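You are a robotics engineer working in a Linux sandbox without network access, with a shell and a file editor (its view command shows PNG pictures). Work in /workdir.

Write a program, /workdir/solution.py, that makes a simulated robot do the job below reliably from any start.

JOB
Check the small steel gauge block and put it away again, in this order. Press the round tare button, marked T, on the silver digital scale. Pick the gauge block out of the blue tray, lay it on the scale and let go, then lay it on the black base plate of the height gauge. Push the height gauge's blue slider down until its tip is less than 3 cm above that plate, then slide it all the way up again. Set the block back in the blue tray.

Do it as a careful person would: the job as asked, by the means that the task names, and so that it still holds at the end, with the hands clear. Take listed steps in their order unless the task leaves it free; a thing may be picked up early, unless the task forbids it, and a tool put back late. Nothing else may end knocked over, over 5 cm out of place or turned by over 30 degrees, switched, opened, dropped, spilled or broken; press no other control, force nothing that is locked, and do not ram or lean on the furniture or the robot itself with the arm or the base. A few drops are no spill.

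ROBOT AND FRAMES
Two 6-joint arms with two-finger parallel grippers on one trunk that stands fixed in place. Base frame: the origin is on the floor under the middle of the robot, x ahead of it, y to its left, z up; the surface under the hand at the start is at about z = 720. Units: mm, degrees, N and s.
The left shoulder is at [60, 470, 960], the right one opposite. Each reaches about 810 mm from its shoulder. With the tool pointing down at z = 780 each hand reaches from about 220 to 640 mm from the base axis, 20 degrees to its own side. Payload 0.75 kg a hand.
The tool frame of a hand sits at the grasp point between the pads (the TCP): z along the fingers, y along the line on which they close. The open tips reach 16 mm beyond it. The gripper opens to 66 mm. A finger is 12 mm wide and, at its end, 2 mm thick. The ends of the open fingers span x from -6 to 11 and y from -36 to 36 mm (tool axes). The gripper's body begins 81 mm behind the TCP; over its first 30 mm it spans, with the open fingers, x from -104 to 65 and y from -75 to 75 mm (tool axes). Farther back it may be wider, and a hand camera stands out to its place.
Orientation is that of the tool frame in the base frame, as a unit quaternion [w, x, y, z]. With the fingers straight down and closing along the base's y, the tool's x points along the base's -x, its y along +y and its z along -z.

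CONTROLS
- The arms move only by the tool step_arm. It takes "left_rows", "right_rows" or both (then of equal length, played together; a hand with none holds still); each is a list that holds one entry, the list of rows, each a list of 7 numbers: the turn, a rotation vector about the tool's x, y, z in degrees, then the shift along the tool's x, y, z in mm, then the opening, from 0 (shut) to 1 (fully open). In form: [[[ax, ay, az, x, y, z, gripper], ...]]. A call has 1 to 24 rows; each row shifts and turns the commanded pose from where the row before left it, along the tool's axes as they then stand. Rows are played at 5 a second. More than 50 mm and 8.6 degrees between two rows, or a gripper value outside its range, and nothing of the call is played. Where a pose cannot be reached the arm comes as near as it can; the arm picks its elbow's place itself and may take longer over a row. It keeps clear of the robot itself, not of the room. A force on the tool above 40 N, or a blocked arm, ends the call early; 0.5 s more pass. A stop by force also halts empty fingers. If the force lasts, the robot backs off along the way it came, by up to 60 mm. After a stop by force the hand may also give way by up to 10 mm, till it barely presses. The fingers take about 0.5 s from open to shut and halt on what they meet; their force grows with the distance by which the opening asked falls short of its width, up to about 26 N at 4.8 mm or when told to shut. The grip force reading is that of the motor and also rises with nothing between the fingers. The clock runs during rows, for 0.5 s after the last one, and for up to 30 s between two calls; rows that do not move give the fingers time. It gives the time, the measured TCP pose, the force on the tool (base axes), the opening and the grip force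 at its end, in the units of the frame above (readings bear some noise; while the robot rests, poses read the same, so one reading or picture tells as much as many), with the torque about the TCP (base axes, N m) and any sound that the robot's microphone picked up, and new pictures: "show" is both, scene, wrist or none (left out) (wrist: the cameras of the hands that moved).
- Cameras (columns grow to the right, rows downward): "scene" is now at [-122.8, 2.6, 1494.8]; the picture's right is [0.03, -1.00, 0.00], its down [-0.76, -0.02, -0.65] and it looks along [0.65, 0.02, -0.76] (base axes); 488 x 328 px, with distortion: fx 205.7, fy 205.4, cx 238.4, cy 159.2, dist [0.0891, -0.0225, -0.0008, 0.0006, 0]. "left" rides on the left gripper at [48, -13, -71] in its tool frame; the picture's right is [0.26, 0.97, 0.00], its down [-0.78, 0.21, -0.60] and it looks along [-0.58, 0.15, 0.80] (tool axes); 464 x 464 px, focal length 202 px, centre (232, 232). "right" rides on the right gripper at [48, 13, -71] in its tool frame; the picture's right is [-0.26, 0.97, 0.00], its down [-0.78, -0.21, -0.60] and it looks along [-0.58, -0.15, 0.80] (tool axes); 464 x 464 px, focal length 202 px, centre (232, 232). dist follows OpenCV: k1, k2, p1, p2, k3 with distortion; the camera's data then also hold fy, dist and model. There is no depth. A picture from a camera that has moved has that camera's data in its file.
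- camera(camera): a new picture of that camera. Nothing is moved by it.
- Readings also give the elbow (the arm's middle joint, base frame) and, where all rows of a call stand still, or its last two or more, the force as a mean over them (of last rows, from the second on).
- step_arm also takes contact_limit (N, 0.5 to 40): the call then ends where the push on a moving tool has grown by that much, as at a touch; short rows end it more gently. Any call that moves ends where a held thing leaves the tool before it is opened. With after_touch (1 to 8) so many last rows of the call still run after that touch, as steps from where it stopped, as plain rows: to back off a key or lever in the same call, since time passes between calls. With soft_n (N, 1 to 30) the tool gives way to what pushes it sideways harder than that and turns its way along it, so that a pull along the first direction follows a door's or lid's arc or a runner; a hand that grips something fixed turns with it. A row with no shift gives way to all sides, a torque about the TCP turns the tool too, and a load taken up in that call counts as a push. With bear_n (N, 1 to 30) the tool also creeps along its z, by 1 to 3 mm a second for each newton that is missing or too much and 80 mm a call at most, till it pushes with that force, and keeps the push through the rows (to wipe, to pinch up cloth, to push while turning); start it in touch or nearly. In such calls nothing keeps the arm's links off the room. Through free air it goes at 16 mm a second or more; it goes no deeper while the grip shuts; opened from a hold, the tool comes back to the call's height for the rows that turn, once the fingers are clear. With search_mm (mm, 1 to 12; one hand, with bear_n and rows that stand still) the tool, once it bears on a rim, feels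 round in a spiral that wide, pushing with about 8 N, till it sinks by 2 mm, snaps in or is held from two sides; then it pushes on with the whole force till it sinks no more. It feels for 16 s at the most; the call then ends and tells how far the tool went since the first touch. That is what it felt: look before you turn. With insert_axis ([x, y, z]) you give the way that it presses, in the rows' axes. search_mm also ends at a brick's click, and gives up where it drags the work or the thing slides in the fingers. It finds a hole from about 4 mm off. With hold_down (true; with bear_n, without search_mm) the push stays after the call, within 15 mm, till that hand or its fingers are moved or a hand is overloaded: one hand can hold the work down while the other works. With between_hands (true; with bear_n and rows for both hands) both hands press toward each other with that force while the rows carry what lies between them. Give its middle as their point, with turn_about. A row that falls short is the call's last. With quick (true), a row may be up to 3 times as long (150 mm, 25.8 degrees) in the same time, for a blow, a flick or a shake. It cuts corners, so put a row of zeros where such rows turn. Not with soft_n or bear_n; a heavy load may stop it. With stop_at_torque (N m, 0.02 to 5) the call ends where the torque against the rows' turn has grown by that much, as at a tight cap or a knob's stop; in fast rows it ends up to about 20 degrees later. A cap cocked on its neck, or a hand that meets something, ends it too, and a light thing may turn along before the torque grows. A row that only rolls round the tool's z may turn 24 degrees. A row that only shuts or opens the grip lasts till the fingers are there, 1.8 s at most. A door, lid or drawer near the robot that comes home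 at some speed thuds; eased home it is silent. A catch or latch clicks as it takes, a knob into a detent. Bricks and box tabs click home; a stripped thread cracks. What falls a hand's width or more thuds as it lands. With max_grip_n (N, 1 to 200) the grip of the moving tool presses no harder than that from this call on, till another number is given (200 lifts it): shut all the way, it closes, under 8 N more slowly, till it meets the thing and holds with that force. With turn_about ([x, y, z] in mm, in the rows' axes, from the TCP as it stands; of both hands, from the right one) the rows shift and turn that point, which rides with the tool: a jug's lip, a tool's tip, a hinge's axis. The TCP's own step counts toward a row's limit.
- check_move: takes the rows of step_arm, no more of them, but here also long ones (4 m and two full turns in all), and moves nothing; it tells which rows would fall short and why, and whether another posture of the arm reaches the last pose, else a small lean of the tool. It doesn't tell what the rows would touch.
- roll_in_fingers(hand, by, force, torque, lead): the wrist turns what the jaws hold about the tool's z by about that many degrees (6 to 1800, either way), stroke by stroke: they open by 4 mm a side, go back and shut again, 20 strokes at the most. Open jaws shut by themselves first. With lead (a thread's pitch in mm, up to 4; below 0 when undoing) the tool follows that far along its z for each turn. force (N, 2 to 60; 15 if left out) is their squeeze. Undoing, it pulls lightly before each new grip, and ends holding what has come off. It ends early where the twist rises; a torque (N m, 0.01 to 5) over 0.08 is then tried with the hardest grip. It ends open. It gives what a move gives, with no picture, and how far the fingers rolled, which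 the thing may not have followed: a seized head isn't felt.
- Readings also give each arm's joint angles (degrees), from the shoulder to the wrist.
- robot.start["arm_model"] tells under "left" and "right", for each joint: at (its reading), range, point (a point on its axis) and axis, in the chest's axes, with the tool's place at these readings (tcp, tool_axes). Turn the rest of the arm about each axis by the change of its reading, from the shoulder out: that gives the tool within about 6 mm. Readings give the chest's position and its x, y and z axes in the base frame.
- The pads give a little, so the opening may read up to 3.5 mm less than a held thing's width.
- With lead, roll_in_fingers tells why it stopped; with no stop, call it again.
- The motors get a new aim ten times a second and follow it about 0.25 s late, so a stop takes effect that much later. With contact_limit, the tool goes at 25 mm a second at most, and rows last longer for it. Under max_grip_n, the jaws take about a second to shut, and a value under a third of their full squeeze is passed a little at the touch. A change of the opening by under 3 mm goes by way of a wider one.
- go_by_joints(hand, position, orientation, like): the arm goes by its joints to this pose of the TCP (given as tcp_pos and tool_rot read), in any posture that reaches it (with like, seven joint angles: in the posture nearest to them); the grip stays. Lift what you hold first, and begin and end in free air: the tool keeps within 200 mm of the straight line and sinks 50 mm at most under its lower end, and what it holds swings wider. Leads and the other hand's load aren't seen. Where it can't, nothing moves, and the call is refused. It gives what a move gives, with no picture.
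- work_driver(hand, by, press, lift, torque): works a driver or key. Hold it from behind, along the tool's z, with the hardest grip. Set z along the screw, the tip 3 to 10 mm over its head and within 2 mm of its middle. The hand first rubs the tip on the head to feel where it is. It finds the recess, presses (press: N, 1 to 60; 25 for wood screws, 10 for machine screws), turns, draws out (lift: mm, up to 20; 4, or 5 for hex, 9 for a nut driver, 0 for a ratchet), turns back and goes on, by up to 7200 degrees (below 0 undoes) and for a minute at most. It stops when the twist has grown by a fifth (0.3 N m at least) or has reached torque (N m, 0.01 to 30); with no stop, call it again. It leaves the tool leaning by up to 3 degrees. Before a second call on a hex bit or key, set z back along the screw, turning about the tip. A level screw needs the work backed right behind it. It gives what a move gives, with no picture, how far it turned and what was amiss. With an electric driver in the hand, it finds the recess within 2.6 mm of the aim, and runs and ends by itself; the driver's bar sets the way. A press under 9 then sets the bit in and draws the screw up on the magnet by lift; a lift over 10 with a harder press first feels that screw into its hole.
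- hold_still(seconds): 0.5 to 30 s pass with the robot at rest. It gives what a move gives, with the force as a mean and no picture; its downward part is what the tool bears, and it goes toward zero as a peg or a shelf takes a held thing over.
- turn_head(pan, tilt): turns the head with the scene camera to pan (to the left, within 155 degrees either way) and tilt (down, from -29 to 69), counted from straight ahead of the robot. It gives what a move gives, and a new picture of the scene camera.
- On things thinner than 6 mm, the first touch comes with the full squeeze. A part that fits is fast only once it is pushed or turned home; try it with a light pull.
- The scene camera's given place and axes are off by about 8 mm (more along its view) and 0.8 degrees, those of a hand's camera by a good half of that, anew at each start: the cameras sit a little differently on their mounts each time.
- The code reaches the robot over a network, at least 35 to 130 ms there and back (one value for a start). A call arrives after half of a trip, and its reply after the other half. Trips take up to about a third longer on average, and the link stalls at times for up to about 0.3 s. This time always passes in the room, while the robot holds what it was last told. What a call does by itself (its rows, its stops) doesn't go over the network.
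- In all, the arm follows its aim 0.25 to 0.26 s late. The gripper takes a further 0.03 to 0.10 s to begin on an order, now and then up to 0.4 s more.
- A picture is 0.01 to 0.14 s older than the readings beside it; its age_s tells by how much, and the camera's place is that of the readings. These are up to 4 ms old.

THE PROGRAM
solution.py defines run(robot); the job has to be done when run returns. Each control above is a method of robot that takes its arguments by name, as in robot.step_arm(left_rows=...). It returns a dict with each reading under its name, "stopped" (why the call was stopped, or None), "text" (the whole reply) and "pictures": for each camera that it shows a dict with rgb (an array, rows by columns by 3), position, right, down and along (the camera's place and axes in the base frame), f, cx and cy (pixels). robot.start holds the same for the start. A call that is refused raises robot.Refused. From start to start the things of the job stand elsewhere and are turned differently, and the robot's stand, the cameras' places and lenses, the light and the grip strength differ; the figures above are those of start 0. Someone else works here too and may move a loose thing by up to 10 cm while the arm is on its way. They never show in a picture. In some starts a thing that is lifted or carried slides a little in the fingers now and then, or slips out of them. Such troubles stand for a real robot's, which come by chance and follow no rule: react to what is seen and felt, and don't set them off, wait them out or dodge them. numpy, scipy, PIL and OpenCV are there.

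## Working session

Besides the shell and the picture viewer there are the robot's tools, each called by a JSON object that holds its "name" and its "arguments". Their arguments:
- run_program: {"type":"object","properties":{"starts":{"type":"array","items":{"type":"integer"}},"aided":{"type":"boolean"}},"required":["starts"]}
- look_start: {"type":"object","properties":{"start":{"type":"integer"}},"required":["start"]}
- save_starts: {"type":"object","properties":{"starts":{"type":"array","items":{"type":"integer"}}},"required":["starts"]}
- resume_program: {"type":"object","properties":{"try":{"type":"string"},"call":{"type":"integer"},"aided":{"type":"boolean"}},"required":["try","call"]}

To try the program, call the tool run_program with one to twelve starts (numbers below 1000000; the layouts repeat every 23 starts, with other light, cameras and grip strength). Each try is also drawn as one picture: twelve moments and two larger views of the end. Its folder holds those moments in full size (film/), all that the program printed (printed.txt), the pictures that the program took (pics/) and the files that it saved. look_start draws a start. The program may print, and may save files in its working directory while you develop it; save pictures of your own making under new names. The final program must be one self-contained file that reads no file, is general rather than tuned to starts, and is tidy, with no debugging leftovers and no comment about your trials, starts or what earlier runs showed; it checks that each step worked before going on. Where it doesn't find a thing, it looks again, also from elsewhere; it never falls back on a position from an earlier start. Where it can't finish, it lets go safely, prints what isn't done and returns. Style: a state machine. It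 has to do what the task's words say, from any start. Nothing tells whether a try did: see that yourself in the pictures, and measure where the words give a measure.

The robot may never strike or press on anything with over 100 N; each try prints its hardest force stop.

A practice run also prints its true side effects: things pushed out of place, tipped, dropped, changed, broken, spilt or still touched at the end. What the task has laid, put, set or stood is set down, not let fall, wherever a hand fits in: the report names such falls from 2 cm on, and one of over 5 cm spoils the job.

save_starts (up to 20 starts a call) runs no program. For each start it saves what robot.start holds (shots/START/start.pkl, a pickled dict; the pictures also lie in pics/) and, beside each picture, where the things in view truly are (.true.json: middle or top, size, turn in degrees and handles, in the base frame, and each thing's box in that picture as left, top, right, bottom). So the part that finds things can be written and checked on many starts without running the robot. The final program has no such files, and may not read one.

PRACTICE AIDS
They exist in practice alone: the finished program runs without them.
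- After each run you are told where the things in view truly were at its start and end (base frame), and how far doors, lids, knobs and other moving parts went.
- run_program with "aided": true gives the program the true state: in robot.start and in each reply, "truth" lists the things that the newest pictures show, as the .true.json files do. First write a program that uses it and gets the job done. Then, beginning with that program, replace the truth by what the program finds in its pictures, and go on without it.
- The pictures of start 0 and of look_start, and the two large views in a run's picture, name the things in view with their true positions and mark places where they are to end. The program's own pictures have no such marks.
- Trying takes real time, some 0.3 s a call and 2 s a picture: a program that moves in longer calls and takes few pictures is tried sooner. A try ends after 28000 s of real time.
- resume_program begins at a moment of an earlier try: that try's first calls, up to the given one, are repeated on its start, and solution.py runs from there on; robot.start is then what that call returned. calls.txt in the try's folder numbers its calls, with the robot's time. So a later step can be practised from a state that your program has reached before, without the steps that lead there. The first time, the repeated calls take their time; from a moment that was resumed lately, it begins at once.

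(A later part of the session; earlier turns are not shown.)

```bash
cd /workdir; cat src/a_head.py src/b_models.py src/f_arm.py src/g_hand.py
```

```text
"""Tare the scale, weigh and gauge the steel block, and put it back in its tray.

Things are found by fitting wire models of them to the edges in the pictures.  The same fit
tells how the hand really lies to the bench, so the arms' soft joints are made up for at each
look.  Poses are chosen by reach and clearance, and a state machine runs and checks the steps.
"""
import collections
import contextlib
import copy
import enum
import functools
import itertools
import math

import cv2
import numpy as np
from scipy.spatial.transform import Rotation

BENCH = 720.0
EX, EY, EZ = np.eye(3)


# ---------------------------------------------------------------- geometry

def turn(vector):
    """Rotation matrix of a rotation vector in degrees."""
    return cv2.Rodrigues(np.radians(np.asarray(vector, float)))[0]


def turn_vector(rot):
    return Rotation.from_matrix(rot).as_rotvec(degrees=True)


def yawed(angle):
    return turn(angle * EZ)


def wrap(angle, period=360.0):
    return (angle + period / 2) % period - period / 2


def nearest_rotation(matrix):
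    u, _, v = np.linalg.svd(matrix)
    return u @ v


def norm(vector):
    return float(np.linalg.norm(vector))


def span(reach, step):
    return np.arange(-int(reach / step), int(reach / step) + 1) * float(step)


def stages(start, end, step):
    return np.linspace(start, end, 1 + math.ceil(abs(end - start) / step))[1:]


def grid(*axes):
    return np.array(list(itertools.product(*axes)), float)


def axes_of(picture):
    return np.array([picture["right"], picture["down"], picture["along"]], float).T


class Pose:
    """Place and turn of a tool."""

    def __init__(self, place, rot):
        self.place = np.array(place, float)
        self.rot = rot

    def to_world(self, local):
        return np.asarray(local) @ self.rot.T + self.place

    def to_local(self, points):
        return (np.asarray(points) - self.place) @ self.rot

    def shifted(self, vector):
        return Pose(self.place + vector, self.rot)

    def raised(self, height):
        return self.shifted(height * EZ)

    def backed(self, distance):
        return self.shifted(-distance * self.rot[:, 2])

    def line_to(self, other, step, degrees=7.0):
        """Evenly spaced poses on the straight way to another one."""
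        shift, twist = other.place - self.place, turn_vector(other.rot @ self.rot.T)
        count = max(1, math.ceil(norm(shift) / step), math.ceil(norm(twist) / degrees))
        return [Pose(self.place + shift * i / count, turn(twist * i / count) @ self.rot) for i in range(1, count + 1)]


# ---------------------------------------------------------------- models of the things

# What sets the inside of an outline off from its outside: weights of (light, blue, green).
ANY, BLUE, DARK, PALE = range(4)
CONTRAST = [None, (0, 1, 0), (-0.6, 0, 0), (0.1, -0.7, 0)]
EDGE = np.dtype([("at", "3f4"), ("along", "3f4"), ("out", "3f4"), ("face1", "3f4"), ("face2", "3f4"),
                 ("kind", "i4"), ("flat", "?"), ("slides", "?")])


def edge_points(at, along, out, face1, face2, kind, flat=False):
    edges = np.zeros(len(at), EDGE)
    for name, value in zip(EDGE.names, (at, along, out, face1, face2, kind, flat)):
        edges[name] = value
    return edges


def rounded(centre, u, v, half_u, half_v, radius, step):
    """Points and outward directions round a rectangle with rounded corners."""
    points, outs = [], []
    for a, b, half_a, half_b in ((u, v, half_u, half_v), (v, -u, half_v, half_u),
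                                 (-u, -v, half_u, half_v), (-v, u, half_v, half_u)):
        count = round(2 * (half_b - radius) / step)
        for i in range(count):
            points.append(a * half_a + b * (half_b - radius) * ((2 * i + 1) / count - 1))
            outs.append(a)
        count = round(math.pi / 2 * radius / step)
        for i in range(count):
            angle = (i + 0.5) / count * math.pi / 2
            outs.append(a * math.cos(angle) + b * math.sin(angle))
            points.append(a * (half_a - radius) + b * (half_b - radius) + radius * outs[-1])
    return np.add(centre, points), np.array(outs)


def mark(centre, u, v, half_u, half_v, radius, kind, step):
    """The outline of something printed on a face."""
    at, out = rounded(centre, u, v, half_u, half_v, radius, step)
    face = np.cross(u, v)
    return edge_points(at, np.cross(face, out), out, face, face, kind, True)


def rim(centre, half_x, half_y, radius, kind, step, up=1):
    """The level edge round the top (up 1) or the foot (up -1) of a body."""
    at, out = rounded(centre, EX, EY, half_x, half_y, radius, step)
    return edge_points(at, np.cross(EZ, out), out + up * EZ, out, up * EZ, kind)


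def cuboid(centre, half, kind, step):
    parts = [rim(np.add(centre, up * half[2] * EZ), half[0], half[1], 0, kind, step, up) for up in (1, -1)]
    count = round(2 * half[2] / step)
    for sx, sy in itertools.product((1, -1), repeat=2):
        at = [np.add(centre, np.multiply(half, (sx, sy, (2 * i + 1) / count - 1))) for i in range(count)]
        if at:
            parts.append(edge_points(at, EZ, sx * EX + sy * EY, sx * EX, sy * EY, kind))
    return np.concatenate(parts)


def sliding(edges):
    edges["slides"] = True
    return edges


class Model:
    """Edges, solid boxes (centre, half size, slides) and plain faces (points, surface) of a thing."""

    def __init__(self, edges, boxes, faces=(), symmetry=360, error=0.0):
        self.edges = np.concatenate(edges)
        self.boxes = boxes
        self.faces = faces
        self.symmetry = symmetry
        self.error = error


class Thing:
    """A model standing level at a place; travel is how far its sliding part is down."""

    def __init__(self, model, x, y, yaw, z=BENCH, travel=0.0):
        self.model = model
        self.place = np.array([x, y, z], float)
        self.yaw = yaw
        self.travel = travel
        self.score = self.seen = self.evidence = 0.0

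    def moved(self, dx=0.0, dy=0.0, dyaw=0.0, dtravel=0.0):
        return Thing(self.model, self.place[0] + dx, self.place[1] + dy, self.yaw + dyaw,
                     self.place[2], self.travel + dtravel)

    def to_world(self, local):
        return np.asarray(local) @ yawed(self.yaw).T + self.place

    def to_local(self, points):
        return (points - self.place) @ yawed(self.yaw)

    def edge_places(self):
        edges = self.model.edges
        return edges["at"] - np.outer(edges["slides"], self.travel * EZ)

    def boxes(self):
        for centre, half, slides in self.model.boxes:
            yield np.subtract(centre, slides * self.travel * EZ), np.array(half, float)

    def distance(self, points):
        """Distance of each point from the solid parts, below 0 inside."""
        local = self.to_local(points)
        nearest = np.full(local.shape[:-1], np.inf)
        for centre, half in self.boxes():
            gap = np.abs(local - centre) - half
            outside = np.linalg.norm(np.maximum(gap, 0), axis=-1)
            nearest = np.minimum(nearest, outside + np.minimum(gap.max(-1), 0))
        return nearest

    def hides(self, points, eye):
        """Which points have a solid part between them and the eye."""
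        start = self.to_local(points)
        way = self.to_local(eye) - start
        way[np.abs(way) < 1e-6] = 1e-6
        hidden = np.zeros(len(points), bool)
        for centre, half in self.boxes():
            half = np.maximum(half - 1.5, 0.3)
            low, high = (centre - half - start) / way, (centre + half - start) / way
            enter, leave = np.minimum(low, high).max(1), np.maximum(low, high).min(1)
            hidden |= (enter < leave) & (enter < 1) & (enter * np.linalg.norm(way, axis=1) > 4)
        return hidden


TRAY_FLOOR, TRAY_RIM, PAN_TOP, PLATE_TOP = 4.0, 35.0, 18.0, 40.0
BUTTON = np.array([-86.0, -55.3, 21.0])
TAB, TAB_HALF = np.array([62.0, -50.0, 192.0]), (13.0, 13.5, 6.0)
TIP, STROKE = np.array([8.0, 0.0, 130.0]), 90.0

TRAY = Model(
    [rim((0, 0, TRAY_RIM), 72.5, 57, 8.5, BLUE, 7), rim((0, 0, 1), 70.8, 55.2, 7.5, BLUE, 9, -1)],
    [((s * 71, 0, 17.5), (1.5, 57.5, 17.5), 0) for s in (1, -1)]
    + [((0, s * 56, 17.5), (72.5, 1.5, 17.5), 0) for s in (1, -1)] + [((0, 0, 2), (72, 57, 2), 0)],
    [(grid((-50, 0, 50), (-38, 38), [25]), "blue plastic")], 180)
SCALE = Model(
    [rim((0, 0, 17.5), 110, 84.8, 20.3, ANY, 11), mark((-86.2, 0, PAN_TOP), EX, EY, 12.1, 30.5, 0, ANY, 6.2),
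     mark(BUTTON - 2 * EZ, EX, EY, 9, 9, 9, DARK, 3.5)],
    [((0, 0, 9), (110, 85, 9), 0)],
    [(grid((-48, -10, 30, 70), (-55, 0, 55), [PAN_TOP]), "steel")])
GAUGE = Model(
    [cuboid((0, 0, 20), (90, 85, 20), ANY, 13.1), rim((67.7, 0, 52.7), 20, 29, 0, DARK, 8),
     rim((67.7, 0, PLATE_TOP), 20, 29, 0, DARK, 8, -1), cuboid((66.3, 0, 162), (5.2, 12, 108), ANY, 13)[-68:],
     cuboid((66.3, 0, 277), (10, 16, 1.8), DARK, 8), sliding(cuboid((62, 0, 193), (19, 32.8, 29), BLUE, 7)),
     sliding(mark((41.5, 0, 198.8), EZ, EY, 10.4, 27.7, 0, PALE, 5)), sliding(cuboid(TAB, TAB_HALF, ANY, 6))],
    [((0, 0, 20), (90, 85, 20), 0), ((67.7, 0, 46), (20, 29, 6), 0), ((66.3, 0, 160), (5.2, 12, 119), 0),
     ((62, 0, 193), (19, 32.8, 29), 1), ((22, 0, 168), (22, 5, 5), 1), ((8, 0, 148), (4, 4, 18), 1),
     (TAB, TAB_HALF, 1)],
    [(grid((-60, -25, 10), (-55, 0, 55), [PLATE_TOP]), "stone")], error=1.0)


def block_model(half):
    centre = half[2] * EZ
    top = grid((-0.65, -0.35, 0.35, 0.65), (-0.45, 0, 0.45), [2]) * half
    model = Model([cuboid(centre, half, ANY, 2.5)], [(centre, half, 0)], [(top, "polish")], symmetry=180)
    model.half = np.array(half)
    return model


BLOCK = block_model((17.5, 10, 4.5))
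BLOCK_LIES = [BLOCK, block_model((17.5, 4.5, 10)), block_model((10, 4.5, 17.5))]
MODELS = {"tray": TRAY, "scale": SCALE, "gauge": GAUGE}
# Where a block can lie on each thing: middle and half size of the whole top, and of the part meant for it.
TOPS = {"tray": ((0, 0, TRAY_FLOOR), (70, 55)), "scale": ((0, 0, PAN_TOP), (115, 90)),
        "gauge": ((0, 0, PLATE_TOP), (95, 90))}
BEDS = {"tray": TOPS["tray"], "scale": ((18, 0, PAN_TOP), (70, 73)), "gauge": ((-27, 0, PLATE_TOP), (60, 75))}


# ---------------------------------------------------------------- reach and clearance

UPPER_ARM, FOREARM, HAND_LENGTH, FULL_OPENING = 305.8, 300.0, 199.8, 66.0
TOOL_ON_WRIST = np.array([[0, 0, 1], [0, 1, 0], [-1, 0, 0]], float)
PAD = np.array([4.7, 0, 12.0])
FINGERTIP = np.array([4.7, 0, 16.0])
TIP_CORNERS = np.array([(-0.5, 0, 16), (10.2, 0, 16)])
PLATFORM = Thing(Model([np.zeros(0, EDGE)], [((-125, 0, 420), (300, 620, 415), 0)]), 0, 0, 0, 0)
CLUTTER_TOP = BENCH + 32


def pointing(heading, tilt, roll=0):
    """Tool axes with the fingers down, then swung out by tilt toward the heading."""
    return yawed(heading) @ turn(-tilt * EY) @ np.diag([-1.0, 1, -1]) @ yawed(roll)


@functools.lru_cache(maxsize=None)
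def hand_points(opening):
    """Points all over the outside of a hand, in the tool frame."""
    sections = np.array([[(-0.5, 0, 16), (-0.5, 2, 16), (10, 0, 16), (10, 2, 16)],
                         [(-19, 4, -38), (-19, 22, -38), (22, 3, -38), (22, 27, -38)],
                         [(-26, 4, -80), (-26, 32, -80), (26, 4, -80), (26, 32, -80)]])
    finger = np.vstack([*np.linspace(sections[0], sections[1], 7), *np.linspace(sections[1], sections[2], 4)[1:]])
    finger = finger + opening / 2 * EY
    return np.vstack([finger, finger * (1, -1, 1), grid((38, 52, 65), (-25, 0, 25), (-58, -75, -95)),
                      grid(span(34, 17), span(75, 15), [-81]), grid((-34, 34), span(75, 25), [-111]),
                      grid((-104, -87, -70, -52), span(34, 17), [-100]), grid([-104], (-30, 0, 30), (-130, -160)),
                      grid((-45, 45), (-45, 45), (-140, -170, -200, -230))])


def clearances(points, things, floor):
    return np.min([points[:, 2] - floor] + [thing.distance(points) for thing in [PLATFORM, *things]], axis=0)


class Arm:
    """Joints here are heading, slopes of upper arm and forearm, and the wrist's twist, bend and roll."""

    def __init__(self, side):
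        self.shoulder = np.array([60.0, 470.0 if side == "left" else -470.0, 960.0])

    def joints(self, pose):
        way = pose.backed(HAND_LENGTH).place - self.shoulder
        reach = norm(way)
        heading, slope = math.degrees(math.atan2(way[1], way[0])), math.degrees(math.asin(way[2] / reach))
        above, below = (math.degrees(math.acos(np.clip((a * a + reach * reach - b * b) / (2 * a * reach), -1, 1)))
                        for a, b in ((UPPER_ARM, FOREARM), (FOREARM, UPPER_ARM)))
        hand = turn((slope - below) * EY) @ yawed(-heading) @ pose.rot @ TOOL_ON_WRIST.T
        wrist = (math.atan2(hand[1, 0], -hand[2, 0]), math.acos(np.clip(hand[0, 0], -1, 1)),
                 math.atan2(hand[0, 1], hand[0, 2]))
        return np.array([heading, slope + above, slope - below, *np.degrees(wrist)])

    def elbow_and_wrist(self, joints):
        elbow = self.shoulder + UPPER_ARM * yawed(joints[0]) @ turn(-joints[1] * EY) @ EX
        return elbow, elbow + FOREARM * yawed(joints[0]) @ turn(-joints[2] * EY) @ EX

    def pose(self, joints):
        heading, _, slope, twist, bend, roll = joints
        rot = yawed(heading) @ turn(-slope * EY) @ turn(twist * EX) @ turn(bend * EY) @ turn(roll * EX)
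        return Pose(self.elbow_and_wrist(joints)[1] + HAND_LENGTH * rot[:, 0], rot @ TOOL_ON_WRIST)

    @staticmethod
    def spare(joints):
        """Degrees left to the nearest joint limit or straight joint."""
        heading, upper, fore, twist, bend, roll = joints
        return min(130 - abs(heading), upper - 9.5, (upper - fore - 20) / 2, 155 - upper + fore,
                   170 - abs(twist), bend - 12, 123 - bend, 170 - abs(roll))

    def swing(self, start, end, step):
        """Poses from one to another with all joints turning evenly."""
        first, last = self.joints(start), self.joints(end)
        count = max(len(start.line_to(end, 0.8 * step)), math.ceil(np.abs(last - first).max() / 6))
        return [self.pose(joints) for joints in np.linspace(first, last, count + 1)[1:]]

    def within_reach(self, pose):
        """The pose drawn in level toward the shoulder as far as needed."""
        way = pose.backed(HAND_LENGTH).place - self.shoulder
        excess = norm(way[:2]) - math.sqrt(max(565 ** 2 - way[2] ** 2, 0))
        return pose.shifted(-max(excess, 0) * way * (1, 1, 0) / norm(way[:2]))


# ---------------------------------------------------------------- a hand

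class Trouble(Exception):
    """A step did not go as it should."""


class Hand:
    """One arm and gripper; its poses are the readings set right by the level of its last look."""

    def __init__(self, robot, side):
        self.robot, self.side = robot, side
        self.arm = Arm(side)
        self.level = np.zeros(3)
        self.opening = FULL_OPENING
        self.laden = False
        self.note(robot.start)
        self.mount = Mount(robot.start["pictures"][side], self.read)

    def note(self, reply):
        self.reply = reply
        w, x, y, z = reply[f"{self.side}_tool_rot"]
        self.read = Pose(reply[f"{self.side}_tcp_pos"], Rotation.from_quat([x, y, z, w]).as_matrix())
        self.width = reply[f"{self.side}_grip_width"]
        self.finger_force = reply[f"{self.side}_finger_force"]
        self.upward_force = reply[f"{self.side}_contact_force"][2]
        self.clicked = "click" in str(reply.get("heard"))

    @property
    def pose(self):
        return Pose(self.read.place + self.level[2] * EZ, turn(self.level * (1, 1, 0)) @ self.read.rot)

    def as_read(self, pose):
        return Pose(pose.place - self.level[2] * EZ, turn(self.level * (-1, -1, 0)) @ pose.rot)

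    def joints(self, pose):
        return self.arm.joints(self.as_read(pose))

    def follow(self, path, rest=1, **options):
        """Play a path of poses, then some rows at rest; returns why it was cut short, or None."""
        poses = [self.read] + [self.as_read(pose) for pose in path]
        steps = [[*turn_vector(a.rot.T @ b.rot), *a.to_local(b.place)] for a, b in zip(poses, poses[1:])]
        rows = [[*map(float, step), self.opening / FULL_OPENING] for step in steps + [[0] * 6] * rest]
        for first in range(0, len(rows), 24):
            self.note(self.robot.step_arm(**{f"{self.side}_rows": [rows[first:first + 24]]}, **options))
            if self.reply["stopped"]:
                break
        return self.reply["stopped"]

    def move(self, path, rest=1):
        stopped = self.follow(path, rest)
        if self.laden and self.width < 5:
            raise Trouble("the block slipped out of the fingers")
        if stopped:
            raise Trouble(f"the {self.side} arm was stopped: {stopped}")

    def settle(self, pose, across, upright=6.0, step=25):
        """Go straight to a pose, and correct until the readings are that near to it."""
        for _ in range(6):
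            miss, twist = pose.place - self.pose.place, turn_vector(pose.rot @ self.pose.rot.T)
            if norm(miss[:2]) < across and abs(miss[2]) < upright and norm(twist) < 2.5:
                return
            self.move(self.pose.line_to(pose, step))
        if norm(pose.place - self.pose.place) > across + upright + 6:
            raise Trouble(f"the {self.side} hand did not get to its place")

    def sink(self, goal, beyond, push, click=False):
        """Sink in short steps on the upright line through the goal, and at most that far beyond it.

        Ends at a touch: when the force has grown by push, the tool stays behind its command, or it clicks.
        Returns how far the tool then trails its command, or None if it met nothing.
        """
        trail, free = 0.0, 6.0
        while (left := self.pose.place[2] - goal.place[2]) > -beyond:
            aim = goal.raised(left - np.clip(left / 2, 2.5, 6))
            self.move([aim])
            short = self.pose.place[2] - aim.place[2]
            trail = max(short + (trail if short > 1 else 0), 0) if self.upward_force > 2 else 0
            if self.upward_force > free + push or trail > push + (1 if left < 4 else 12) or (click and self.clicked):
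                return trail
            if short < 1 and left > 6:
                free = max(free, self.upward_force)
        return None

    def ease(self, trail):
        """Take the press off what the tool bears on."""
        self.move([self.pose.raised(trail + 3)])

    def set_opening(self, opening):
        self.opening = opening
        self.follow([], rest=4)

    def picture(self):
        self.follow([], show="wrist")
        return self.reply["pictures"][self.side]

    def measure_mount(self):
        self.mount.measure(self.picture(), self.width)

    def view(self):
        picture = self.picture()
        view = View(picture, self.read.rot @ self.mount.rot, self.read.to_world(self.mount.eye), self.read.place,
                    self.mount.blind(picture, self.width, self.laden))
        view.level = self.level
        return view

    def outline(self, pose, opening):
        """Points on the hand and along the underside of the forearm."""
        elbow, wrist = self.arm.elbow_and_wrist(self.arm.joints(pose))
        return np.vstack([pose.to_world(hand_points(round(opening))), np.linspace(elbow, wrist, 8) - 45 * EZ])

    def strain(self, poses, things, opening):
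        """How ill these working poses suit the arm: 0 is at ease, infinite is out of the question."""
        spare = min(self.arm.spare(self.joints(pose)) for pose in poses)
        if spare < 1:
            return math.inf
        room = math.inf
        for pose in poses:
            points = self.outline(pose, opening)
            far = np.linalg.norm(pose.to_local(points) * (1, 0, 1) - FINGERTIP, axis=1)
            room = min(room, (clearances(points, things, BENCH) * 80 / np.clip(far, 1, 80))[far > 25].min())
        if room < 4:
            return math.inf
        return (max(10 - spare, 0) / 5) ** 2 + (max(25 - room, 0) / 10) ** 2

    def route(self, goal, things):
        """The most direct way to a pose that keeps clear of the things."""
        start, step = self.pose, 25 if self.laden else 42
        tall = max(things, key=lambda thing: thing.model.edges["at"][:, 2].max(), default=PLATFORM)

        def room(pose):
            return clearances(self.outline(pose, max(self.opening, self.width)), things, CLUTTER_TOP).min()

        def via(pose, back, height):
            away = (pose.place - tall.place) * (1, 1, 0)
            return self.arm.within_reach(pose.raised(height - pose.place[2]).shifted(back * away / max(norm(away), 1)))

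        def margin(path):
            joints = np.array([self.joints(pose) for pose in [start] + path])
            if np.abs(np.diff(joints, axis=0)).max() > 25:
                return -math.inf
            if min(map(self.arm.spare, joints)) < min(self.arm.spare(joints[0]), 0):
                return -math.inf
            return min(room(pose) - min(25, *(r - 2 + 0.25 * norm(pose.place - end.place) for end, r in ends))
                       for pose in path)

        def paths():
            yield start.line_to(goal, step)
            top = max(start.place[2], goal.place[2])
            for lift, back in sorted(itertools.product((0, 30, 80, 160, 290), (0, 60, 130)), key=sum):
                a, b = via(start, back, top + lift), via(goal, back, top + lift)
                for middle in (a.line_to(b, step), self.arm.swing(a, b, step)):
                    yield start.line_to(a, step) + middle + b.line_to(goal, step)

        ends = [(start, room(start)), (goal, room(goal))]
        best, best_margin = None, -12
        for path in paths():
            found = margin(path)
            if found >= 0:
                return path
            if found > best_margin:
                best, best_margin = path, found
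        if best is None:
            raise Trouble(f"there is no clear way for the {self.side} hand")
        return best

    def travel(self, goal, things):
        path = self.route(goal, things)
        self.move([pose for a, b in zip([self.pose] + path, path) for pose in a.line_to(b, 48, 8.4)])
        self.settle(goal, 10, 12)
```

```bash
cd /workdir; cat src/h_bench.py src/i_plan.py
```

```text
# ---------------------------------------------------------------- what is known of the bench

FINE = (9, 6, 4, 3, 2, 1.5)
SURE = 0.42
# Proofs of a block: worth a second look, enough where it is expected, enough anywhere.
FAINT, LIKELY, PLAIN = 0.14, 0.23, 0.36


def plane(reach, step):
    return grid(span(reach, step), span(reach, step), [0])


def best_fit(view, tries, spread, level_spread, reaches, others=()):
    """The best (thing, level) that these tries lead to, or (None, None); a steep level is less likely."""
    fits = [view.fit([guess], [spread], level, level_spread, reaches, others) for guess, level in tries]
    return max(((things[0], level) for things, level in fits), default=(None, None),
               key=lambda fit: fit[0].evidence - (norm(fit[1][:2]) / 60) ** 2)


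def head_view(picture):
    """The view of the head camera, blind where the robot's own platform is."""
    eye = np.array(picture["position"], float)
    view = View(picture, axes_of(picture), eye, eye)
    platform = cv2.convexHull(view.pixels(grid((-100, 182), (-620, 620), [835])).astype(np.int32))
    view.clear &= cv2.fillConvexPoly(np.zeros(view.clear.shape, np.uint8), platform, 1) == 0
    return view


def changed_places(before, after, centre):
    """The three places about a centre where two views of the head camera differ most."""
    old, new = (view.channels[0] - np.median(view.channels[0]) for view in (before, after))
    change = np.maximum(np.maximum(new - cv2.dilate(old, None), cv2.erode(old, None) - new), 0)
    places = plane(400, 5) + (centre[0], centre[1], BENCH + 15)
    weights = after.sample(cv2.GaussianBlur(change, (0, 0), 1.5) * after.clear, after.pixels(places))
    weights *= ramp(np.linalg.norm(places - centre, axis=1), 500, 120)
    for _ in range(3):
        place = places[weights.argmax()]
        weights[np.linalg.norm(places - place, axis=1) < 70] = 0
        yield place


class Bench:
    """The things as last seen, and the block with the name of what it lies on."""

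    def __init__(self):
        self.things = {}
        self.block = self.support = None
        self.mistakes = collections.defaultdict(list)

    def all(self, but=None):
        return [thing for name, thing in self.things.items() if name != but]

    def trust(self, name, thing):
        """Lowered for each time that the named thing was taken to be there, and was not."""
        return 0.85 ** sum(norm(place - thing.place) < 25 for place in self.mistakes[name])

    def nearest(self, place):
        return min(self.things, key=lambda name: self.things[name].distance(place))

    @property
    def landmark(self):
        """The name of the thing that the block's place is reckoned from."""
        return self.support or self.nearest(self.block.place)

    def update(self, name, thing):
        if self.block and name == self.landmark:
            old = self.things[name]
            x, y, z = thing.to_world(old.to_local(self.block.place))
            self.block = Thing(self.block.model, x, y, self.block.yaw + thing.yaw - old.yaw, z)
        self.things[name] = thing

    def overview(self, view, name):
        """The best match for a thing on the whole bench, facing the robot and clear of the others; or None."""
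        shifts = grid(np.arange(170, 850, 14), span(750, 14), [0])
        guess = Thing(MODELS[name], 0, 0, 0, travel=self.things[name].travel if name in self.things else 0)
        for other in self.all(but=name):
            shifts = shifts[other.distance(guess.place + shifts) > 40]
        found = []
        for guess, level in view.search(guess, shifts, span(90, 7.5), [view.level], 2, 20, by_surface=True):
            (thing,), level = view.fit([guess], [(20, 20, 10, 5)], level, (0.5, 0.5, 8), (4, 3, 2, 1.5, 1))
            thing.score = view.proof(thing, level) * self.trust(name, thing)
            found.append(thing)
        return max(found, key=lambda thing: thing.score, default=None)

    def survey(self, view, name):
        """Find a thing near where it was, and the view's level with it; tells whether it was found."""
        guess, others = self.things[name], self.all(but=name)
        like_before, any_level = view.level + plane(3, 3), grid(span(6, 3), span(6, 3), (0, 8))
        tries = [(guess, view.level)]
        for reach, angle, levels in ((42, 6, like_before), (42, 6, any_level), (140, 30, like_before)):
            tries += view.search(guess, plane(reach, 6), span(angle, 5), levels, 4, 5)
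            best, level = best_fit(view, tries, (30, 30, 8, 4), (4, 4, 12), FINE, others)
            if best.score > SURE + 0.06:
                break
            tries = [(best, level)]
        if best.score < SURE or best.seen < 0.15:
            return False
        found = {name: best}
        for other in [key for key in self.things if key != name]:
            tries = view.search(self.things[other], plane(54, 6), span(4, 4), [level], 4, 3)
            thing, _ = best_fit(view, tries, (20, 20, 5, 0), (3, 3, 6), FINE, list(found.values()))
            if thing and thing.score > SURE and thing.seen > 0.25:
                found[other] = thing
        things, view.level = view.fit(list(found.values()), [(15, 15, 3, 0)] * len(found), level, (4, 4, 12), FINE[1:])
        if things[0].score < best.score - 0.1:
            found, things, view.level = {name: best}, [best], level
        for key, thing in zip(found, things):
            self.update(key, thing)
        return True

    def track(self, view, thing, reach):
        """The thing found again within reach of where it was, and the view's level with it; or None."""
        tries = view.search(thing, plane(reach, 2), span(8, 4), [view.level], 2, 4) + [(thing, view.level)]
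        others = [other for other in self.all() if other is not thing]
        found, level = best_fit(view, tries, (8, 8, 5, 0), (0.7, 0.7, 4), FINE[2:], others)
        if found.score < 0.34 or found.evidence < 0.04 or norm(found.place - thing.place) > reach + 2:
            return None
        view.level = level
        return found

    def measure_slider(self, view):
        """How far the slider is down, from the view of the gauge; None if it doesn't show."""
        gauge = self.things["gauge"]
        guesses = [gauge.moved(dtravel=travel - gauge.travel) for travel in np.arange(-3, STROKE + 4, 3)]
        guesses.sort(key=lambda guess: -view.rate(guess, plane(8, 2), view.level, 3).max())
        tilts = view.level + grid(span(4, 2), span(4, 2), [0])
        tries = [(guess, view.level) for guess in guesses[:3]]
        tries += [t for guess in guesses[:2] for t in view.search(guess, plane(12, 3), span(3, 3), tilts, 3, 2)]
        found, level = best_fit(view, tries, (10, 10, 4, 6), (3, 3, 6), FINE[1:])
        if found.score < SURE:
            return None
        view.level = level
        self.update("gauge", found)
        return found.travel

    def spot_block(self, view, centre, reach, least):
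        """Take the clearest block about a place, lying on anything in any way, if its proof is at least that."""
        rest, found = view.apart_from(self.all()), []
        for support, model in itertools.product([*self.things, None], BLOCK_LIES):
            guess = Thing(model, centre[0], centre[1], 0, BENCH + (TOPS[support][0][2] if support else 0))
            shifts = plane(reach, 3)
            shifts = shifts[self.lies_on(support, guess.place + shifts)]
            if not len(shifts):
                continue
            for guess, level in rest.search(guess, shifts, np.arange(0, 180, 10), [view.level], 2, 8, by_surface=True):
                (block,), level = rest.fit([guess], [(5, 5, 8, 0)], level, (0, 0, 2), FINE[2:], self.all())
                block.score = rest.block_proof(block, level, self.all()) * self.trust("block", block)
                found.append((block.score * (1 if model is BLOCK else 0.85), block, support))
        score, block, support = max(found, key=lambda option: option[0], default=(0, None, None))
        if score >= least:
            self.block, self.support = block, support
        return score >= least

    def find_block(self, view):
        """Look for the block where it was, which needs little proof, and else all about; tells whether it shows."""
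        rest, centre = view.apart_from(self.all()), self.block.place
        block = self.track(rest, self.block, 14)
        if not (block and block.evidence > 0.07 and rest.likeness(block)[0] > 0.4
                and self.lies_on(self.support, block.place)):
            return self.spot_block(view, centre, 130, (LIKELY + PLAIN) / 2)
        proof = rest.block_proof(block, rest.level, self.all())
        if proof > PLAIN or not self.spot_block(view, centre, 130, max(PLAIN, proof + 0.15)):
            self.block, view.level = block, rest.level
        return True

    def forget_block(self):
        self.mistakes["block"].append(self.block.place)
        self.block = None

    def lies_on(self, support, places, areas=TOPS):
        if support is None:
            return np.all([thing.distance(places + 2 * EZ) > 4 for thing in self.all()], axis=0)
        centre, half = areas[support]
        return (np.abs(self.things[support].to_local(places) - centre)[..., :2] < half).all(-1)


# ---------------------------------------------------------------- choosing poses

TILTS = (8, 14, 20, 25, 30, 36, 42)
TIP_GAP = 3.5
SLIDE = 70.0
FORK_OPENING = 30.0
# How the block is held: its model, the tool's tilt, quarter turns, opening and height over the planned one.
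Grip = collections.namedtuple("Grip", "model tilt quarter opening height")
# How the fingers straddle the slider's tab: their heading from the gauge's, their tilt and their roll.
Fork = collections.namedtuple("Fork", "bearing tilt roll")


def grip_pose(place, heading, tilt):
    """The pads over a place on a level surface, with the fingertips just clear of it."""
    rot = pointing(heading, tilt)
    pose = Pose(place - rot @ PAD, rot)
    return pose.raised(place[2] + TIP_GAP - pose.to_world(TIP_CORNERS)[:, 2].min())


def touch_pose(point, heading, tilt):
    """The foremost corner of the shut fingers on a point."""
    rot = pointing(heading, tilt)
    return Pose(point - rot @ (TIP_CORNERS[1] - 1.5 * EX), rot)


def button_pose(scale, heading, tilt):
    return touch_pose(scale.to_world(BUTTON), heading, tilt)


def drag_pose(block, heading, tilt):
    return touch_pose(block.to_world(block.model.half * (0, 0, 2)), heading, tilt)


def fork_pose(gauge, travel, bearing, tilt, roll):
    """The fingers above and below the slider's tab, when it is that far down."""
    rot = pointing(gauge.yaw + bearing, tilt, roll)
    tab = gauge.to_world(TAB - 2 * EY - travel * EZ)
    return Pose(tab - rot @ (FINGERTIP - 7 * EZ), rot)


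def fork_play(tilt):
    """How far the forked fingers move from the middle before one of them meets the tab."""
    pitch = math.radians(abs(90 - tilt))
    return (FORK_OPENING / 2 - 10 * math.sin(pitch)) / math.cos(pitch) - TAB_HALF[2]


def lifting_tilt(hand, gauge, travel, bearing, roll, slope):
    """The fork's tilt at that travel for a given slope of the upper arm.

    Far out the shoulder can hold the slider's weight but not raise it, so the wrist does the lifting.
    """
    tilts = np.arange(110, 45, -8)
    slopes = [hand.joints(fork_pose(gauge, travel, bearing, tilt, roll))[1] for tilt in tilts]
    return float(np.interp(slope, np.maximum.accumulate(slopes), tilts))


def wrist_cost(hand, pose):
    twist, _, roll = hand.joints(pose)[3:]
    return (twist / 120) ** 2 + (roll / 120) ** 2


def cheapest(options, what):
    """The option, a tuple that begins with its cost, that costs least."""
    best = min(options, key=lambda option: option[0], default=(math.inf,))
    if best[0] == math.inf:
        raise Trouble(f"no hand can get at {what}")
    return best


def plan_press(hands, bench):
    """Hand, heading and tilt for the tare button."""
    def options():
        for hand, tilt, heading in itertools.product(hands, TILTS, span(120, 15)):
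            pose = button_pose(bench.things["scale"], heading, tilt)
            cost = hand.strain([pose.raised(-8), pose.raised(45)], bench.all(but="scale"), 0)
            yield cost + (tilt / 25) ** 2 + wrist_cost(hand, pose), hand, heading, tilt

    return cheapest(options(), "the tare button")[1:]


def tip_room(bench, pose, opening):
    """How near the fingers pass to a wall on their way down to a pose."""
    points = hand_points(round(opening))
    points = pose.to_world(points[points[:, 2] > -30])
    floor = points[:, 2].min()
    points = np.vstack([points + height * EZ for height in range(0, 40, 6)])
    return clearances(points[points[:, 2] > floor + 7], bench.all(), 0).min()


def grip_cost(hand, bench, pose, opening):
    """What it takes to bring the open fingers down to a pose, with no wall at or between them, nor the button."""
    room = tip_room(bench, pose, opening)
    between = pose.to_world(PAD + np.outer(span(opening / 2, 2), EY))
    if room < 6 or clearances(between, bench.all(), 0).min() < 2:
        return math.inf
    tips = pose.to_world(grid((-1, 10), (-opening / 2 - 1, opening / 2 + 1), [16]))
    button = np.linalg.norm(tips - bench.things["scale"].to_world(BUTTON), axis=1).min()
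    if button < 14:
        return math.inf
    return hand.strain([pose, pose.raised(45)], bench.all(), opening) + 4 * ramp(room, 10, 6) + 4 * ramp(button, 24, 14)


def hidden_share(hand, bench, block, pose):
    """How much of the block the things hide from the hand's camera at a pose."""
    points = block.to_world(grid((-1, 0, 1), (-1, 0, 1), [2]) * block.model.half)
    return np.any([thing.hides(points, pose.to_world(hand.mount.eye)) for thing in bench.all()], axis=0).mean()


def grasp_options(hand, bench, block, tilt):
    """Ways to grip the block: cost, quarter turns from its long axis, opening."""
    for quarter in range(4):
        pose = grip_pose(block.place, block.yaw + 90 * quarter, tilt)
        if hand.arm.spare(hand.joints(pose)) > 1 and hidden_share(hand, bench, block, pose.raised(16)) < 0.2:
            for play in (24, 14):
                opening = 2 * block.model.half[1 - quarter % 2] + play
                cost = grip_cost(hand, bench, pose, opening) + wrist_cost(hand, pose)
                yield cost + 0.6 * (quarter % 2) + (24 - play) / 8, quarter, opening


def lay_options(hand, bench, name, tilt, quarter, opening):
    """Ways to lay the block on a thing: cost, place on the thing, heading."""
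    thing, (centre, half) = bench.things[name], BEDS[name]
    free_x, free_y = np.subtract(half, 26)
    toward = thing.place - hand.arm.shoulder
    headings = math.degrees(math.atan2(toward[1], toward[0])) + span(60, 20)
    if name == "tray":
        headings = thing.yaw + 90 * quarter + np.array([0, 180, 20, -20, 160, 200, 90, 270])
    for shift, heading in itertools.product(grid(span(free_x, free_x / 2), span(free_y, free_y / 2), [0]), headings):
        pose = grip_pose(thing.to_world(centre + shift), heading, tilt)
        askew = abs(wrap(heading - 90 * quarter - thing.yaw, 180)) / 20 if name == "tray" else 0
        under_tip = 3 * ramp(norm((centre + shift - TIP)[:2]), 34, 20) if name == "gauge" else 0
        cost = (norm(shift) / 50) ** 2 + askew + under_tip + wrist_cost(hand, pose)
        yield cost, pose, centre + shift, heading


def plan_lay(hand, bench, name, tilt, quarter, opening):
    """The best way to lay the block on a thing: cost, place on the thing, heading."""
    best = (math.inf, None, None)
    for cost, pose, spot, heading in sorted(lay_options(hand, bench, name, tilt, quarter, opening), key=lambda o: o[0]):
        if cost < best[0]:
            cost += grip_cost(hand, bench, pose, opening)
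            if cost < best[0]:
                best = cost, spot, heading
    return best


class Carries:
    """The ways to carry the block to the named thing; the first of the hands is preferred."""

    def __init__(self, hands, bench, name):
        self.hands, self.bench = hands, bench
        self.lay_cost = functools.cache(lambda hand, *grip: plan_lay(hand, bench, name, *grip)[0])

    def best(self, block):
        """Cost, hand, tilt, quarter turns and opening with which the block can be both picked and laid."""
        options = [(math.inf, None, None, None, None)]
        for (rank, hand), tilt in itertools.product(enumerate(self.hands), TILTS):
            cost, *grip = min(grasp_options(hand, self.bench, block, tilt), default=(math.inf,))
            if cost < math.inf:
                cost += self.lay_cost(hand, tilt, *grip) + (tilt / 35) ** 2 + 6 * rank
                options.append((cost, hand, tilt, *grip))
        return min(options, key=lambda option: option[0])


def free_shifts(bench, distance):
    """The shifts of that length which the block can make on what it lies on."""
    block = bench.block
    ring = block.to_world(grid(span(1, 0.5), span(1, 1), [0]) * block.model.half + 8 * EZ)
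    for angle in bench.things[bench.landmark].yaw + np.arange(0, 360, 22.5):
        shift = distance * yawed(angle) @ EX
        room = [clearances(ring + share * shift, bench.all(), 0).min() for share in np.linspace(0, 1, 9)]
        if min(room) > min(room[0], 2) - 2 and bench.lies_on(bench.support, block.place + shift, BEDS):
            yield shift


def plan_drag(hands, bench, name):
    """Hand, heading, tilt and shift with which a fingertip drags the block to where it can be picked up."""
    block, carries = bench.block, Carries(hands, bench, name)

    def way_cost(hand, way):
        cost = hand.strain(way, bench.all(), 0)
        return cost if cost == math.inf else cost + 12 * ramp(min(tip_room(bench, p, 0) for p in way), 8, -1) ** 2

    def touches():
        for (rank, hand), tilt, heading in itertools.product(enumerate(hands), (3, *TILTS), span(140, 20)):
            pose = drag_pose(block, heading, tilt)
            cost = way_cost(hand, [pose, pose.raised(45)]) + wrist_cost(hand, pose) + (tilt / 30) ** 2 + 3 * rank
            yield cost + 8 * hidden_share(hand, bench, block, pose.raised(55)), hand, heading, tilt

    def options(shift):
        carry = carries.best(block.moved(*shift[:2]))[0]
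        for cost, hand, heading, tilt in best_touches if carry < math.inf else ():
            way = [drag_pose(block, heading, tilt).shifted(share * shift) for share in (0.33, 0.67, 1)]
            yield cost + carry + way_cost(hand, way), hand, heading, tilt, shift

    best_touches = sorted(touches(), key=lambda touch: touch[0])[:12]
    for distance in (32, 55, 85, 125):
        found = [option for shift in free_shifts(bench, distance) for option in options(shift) if option[0] < math.inf]
        if found:
            break
    return cheapest(found, "the block")[1:]


def rank_hands(hands, bench):
    """The hands, with the one first that best reaches all three places of the block."""
    return sorted(hands, key=lambda hand: sum(
        min(min(plan_lay(hand, bench, name, tilt, 0, 44)[0] + (tilt / 35) ** 2 for tilt in TILTS[::2]), 50)
        for name in BEDS))


def plan_fork(hands, bench):
    """Hand, and bearing, tilt and roll, for pushing the slider down and lifting it again."""
    gauge = bench.things["gauge"]

    def strain(hand, travel, *style):
        pose = fork_pose(gauge, travel, *style)
        things = bench.all(but="gauge") + [gauge.moved(dtravel=travel - gauge.travel)]
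        return hand.strain([pose, pose.backed(70)], things, 50)

    def options():
        for hand, bearing, tilt, roll in itertools.product(hands, range(0, 101, 10), (55, 62, 70, 78), (90, -90)):
            cost = sum(strain(hand, travel, bearing, tilt, roll) for travel in (SLIDE + 12, -12))
            if cost < math.inf:
                lowest = fork_pose(gauge, SLIDE - 5, bearing, tilt, roll)
                last_tilt = lifting_tilt(hand, gauge, -15, bearing, roll, hand.joints(lowest)[1])
                cost += strain(hand, -15, bearing, last_tilt, roll) + wrist_cost(hand, lowest) / 2
                yield cost + ((tilt - 72) / 15) ** 2 + ((bearing - 50) / 60) ** 2, hand, Fork(bearing, tilt, roll)

    return cheapest(options(), "the slider")[1:]


def plan_vantage(hand, bench, pose, distance):
    """A pose about that far off a working pose, from which the hand's camera sees it."""
    options = []
    for back, up in ((1, 0), (0.7, 0.4), (0.4, 0.7), (0, 0.9), (0.6, 0), (0, 0.6)):
        vantage = pose.backed(back * distance).raised(up * distance)
        options.append((hand.strain([vantage], bench.all(), FULL_OPENING) + 3 * (1 - back), vantage))
    return cheapest(options, "a place to look from")[1]


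def plan_glance(hands, bench, place, tried):
    """Hand and pose from which to look for the block about a place, other than from the tried directions."""
    options = [(math.inf, None, None)]
    for (rank, hand), tilt, heading in itertools.product(enumerate(hands), TILTS[::2], span(90, 30)):
        pose = grip_pose(place, heading, tilt)
        cost = hand.strain([pose.backed(130)], bench.all(), FULL_OPENING) + wrist_cost(hand, pose)
        cost += sum(6 * ramp(norm(pose.backed(200).place - old.backed(200).place), 120, 0) for old in tried)
        cost += 8 * hidden_share(hand, bench, Thing(BLOCK, place[0], place[1], 0, place[2]), pose.backed(130))
        options.append((cost + (tilt / 25) ** 2 + 3 * rank, hand, pose))
    return min(options, key=lambda option: option[0])[1:]
```

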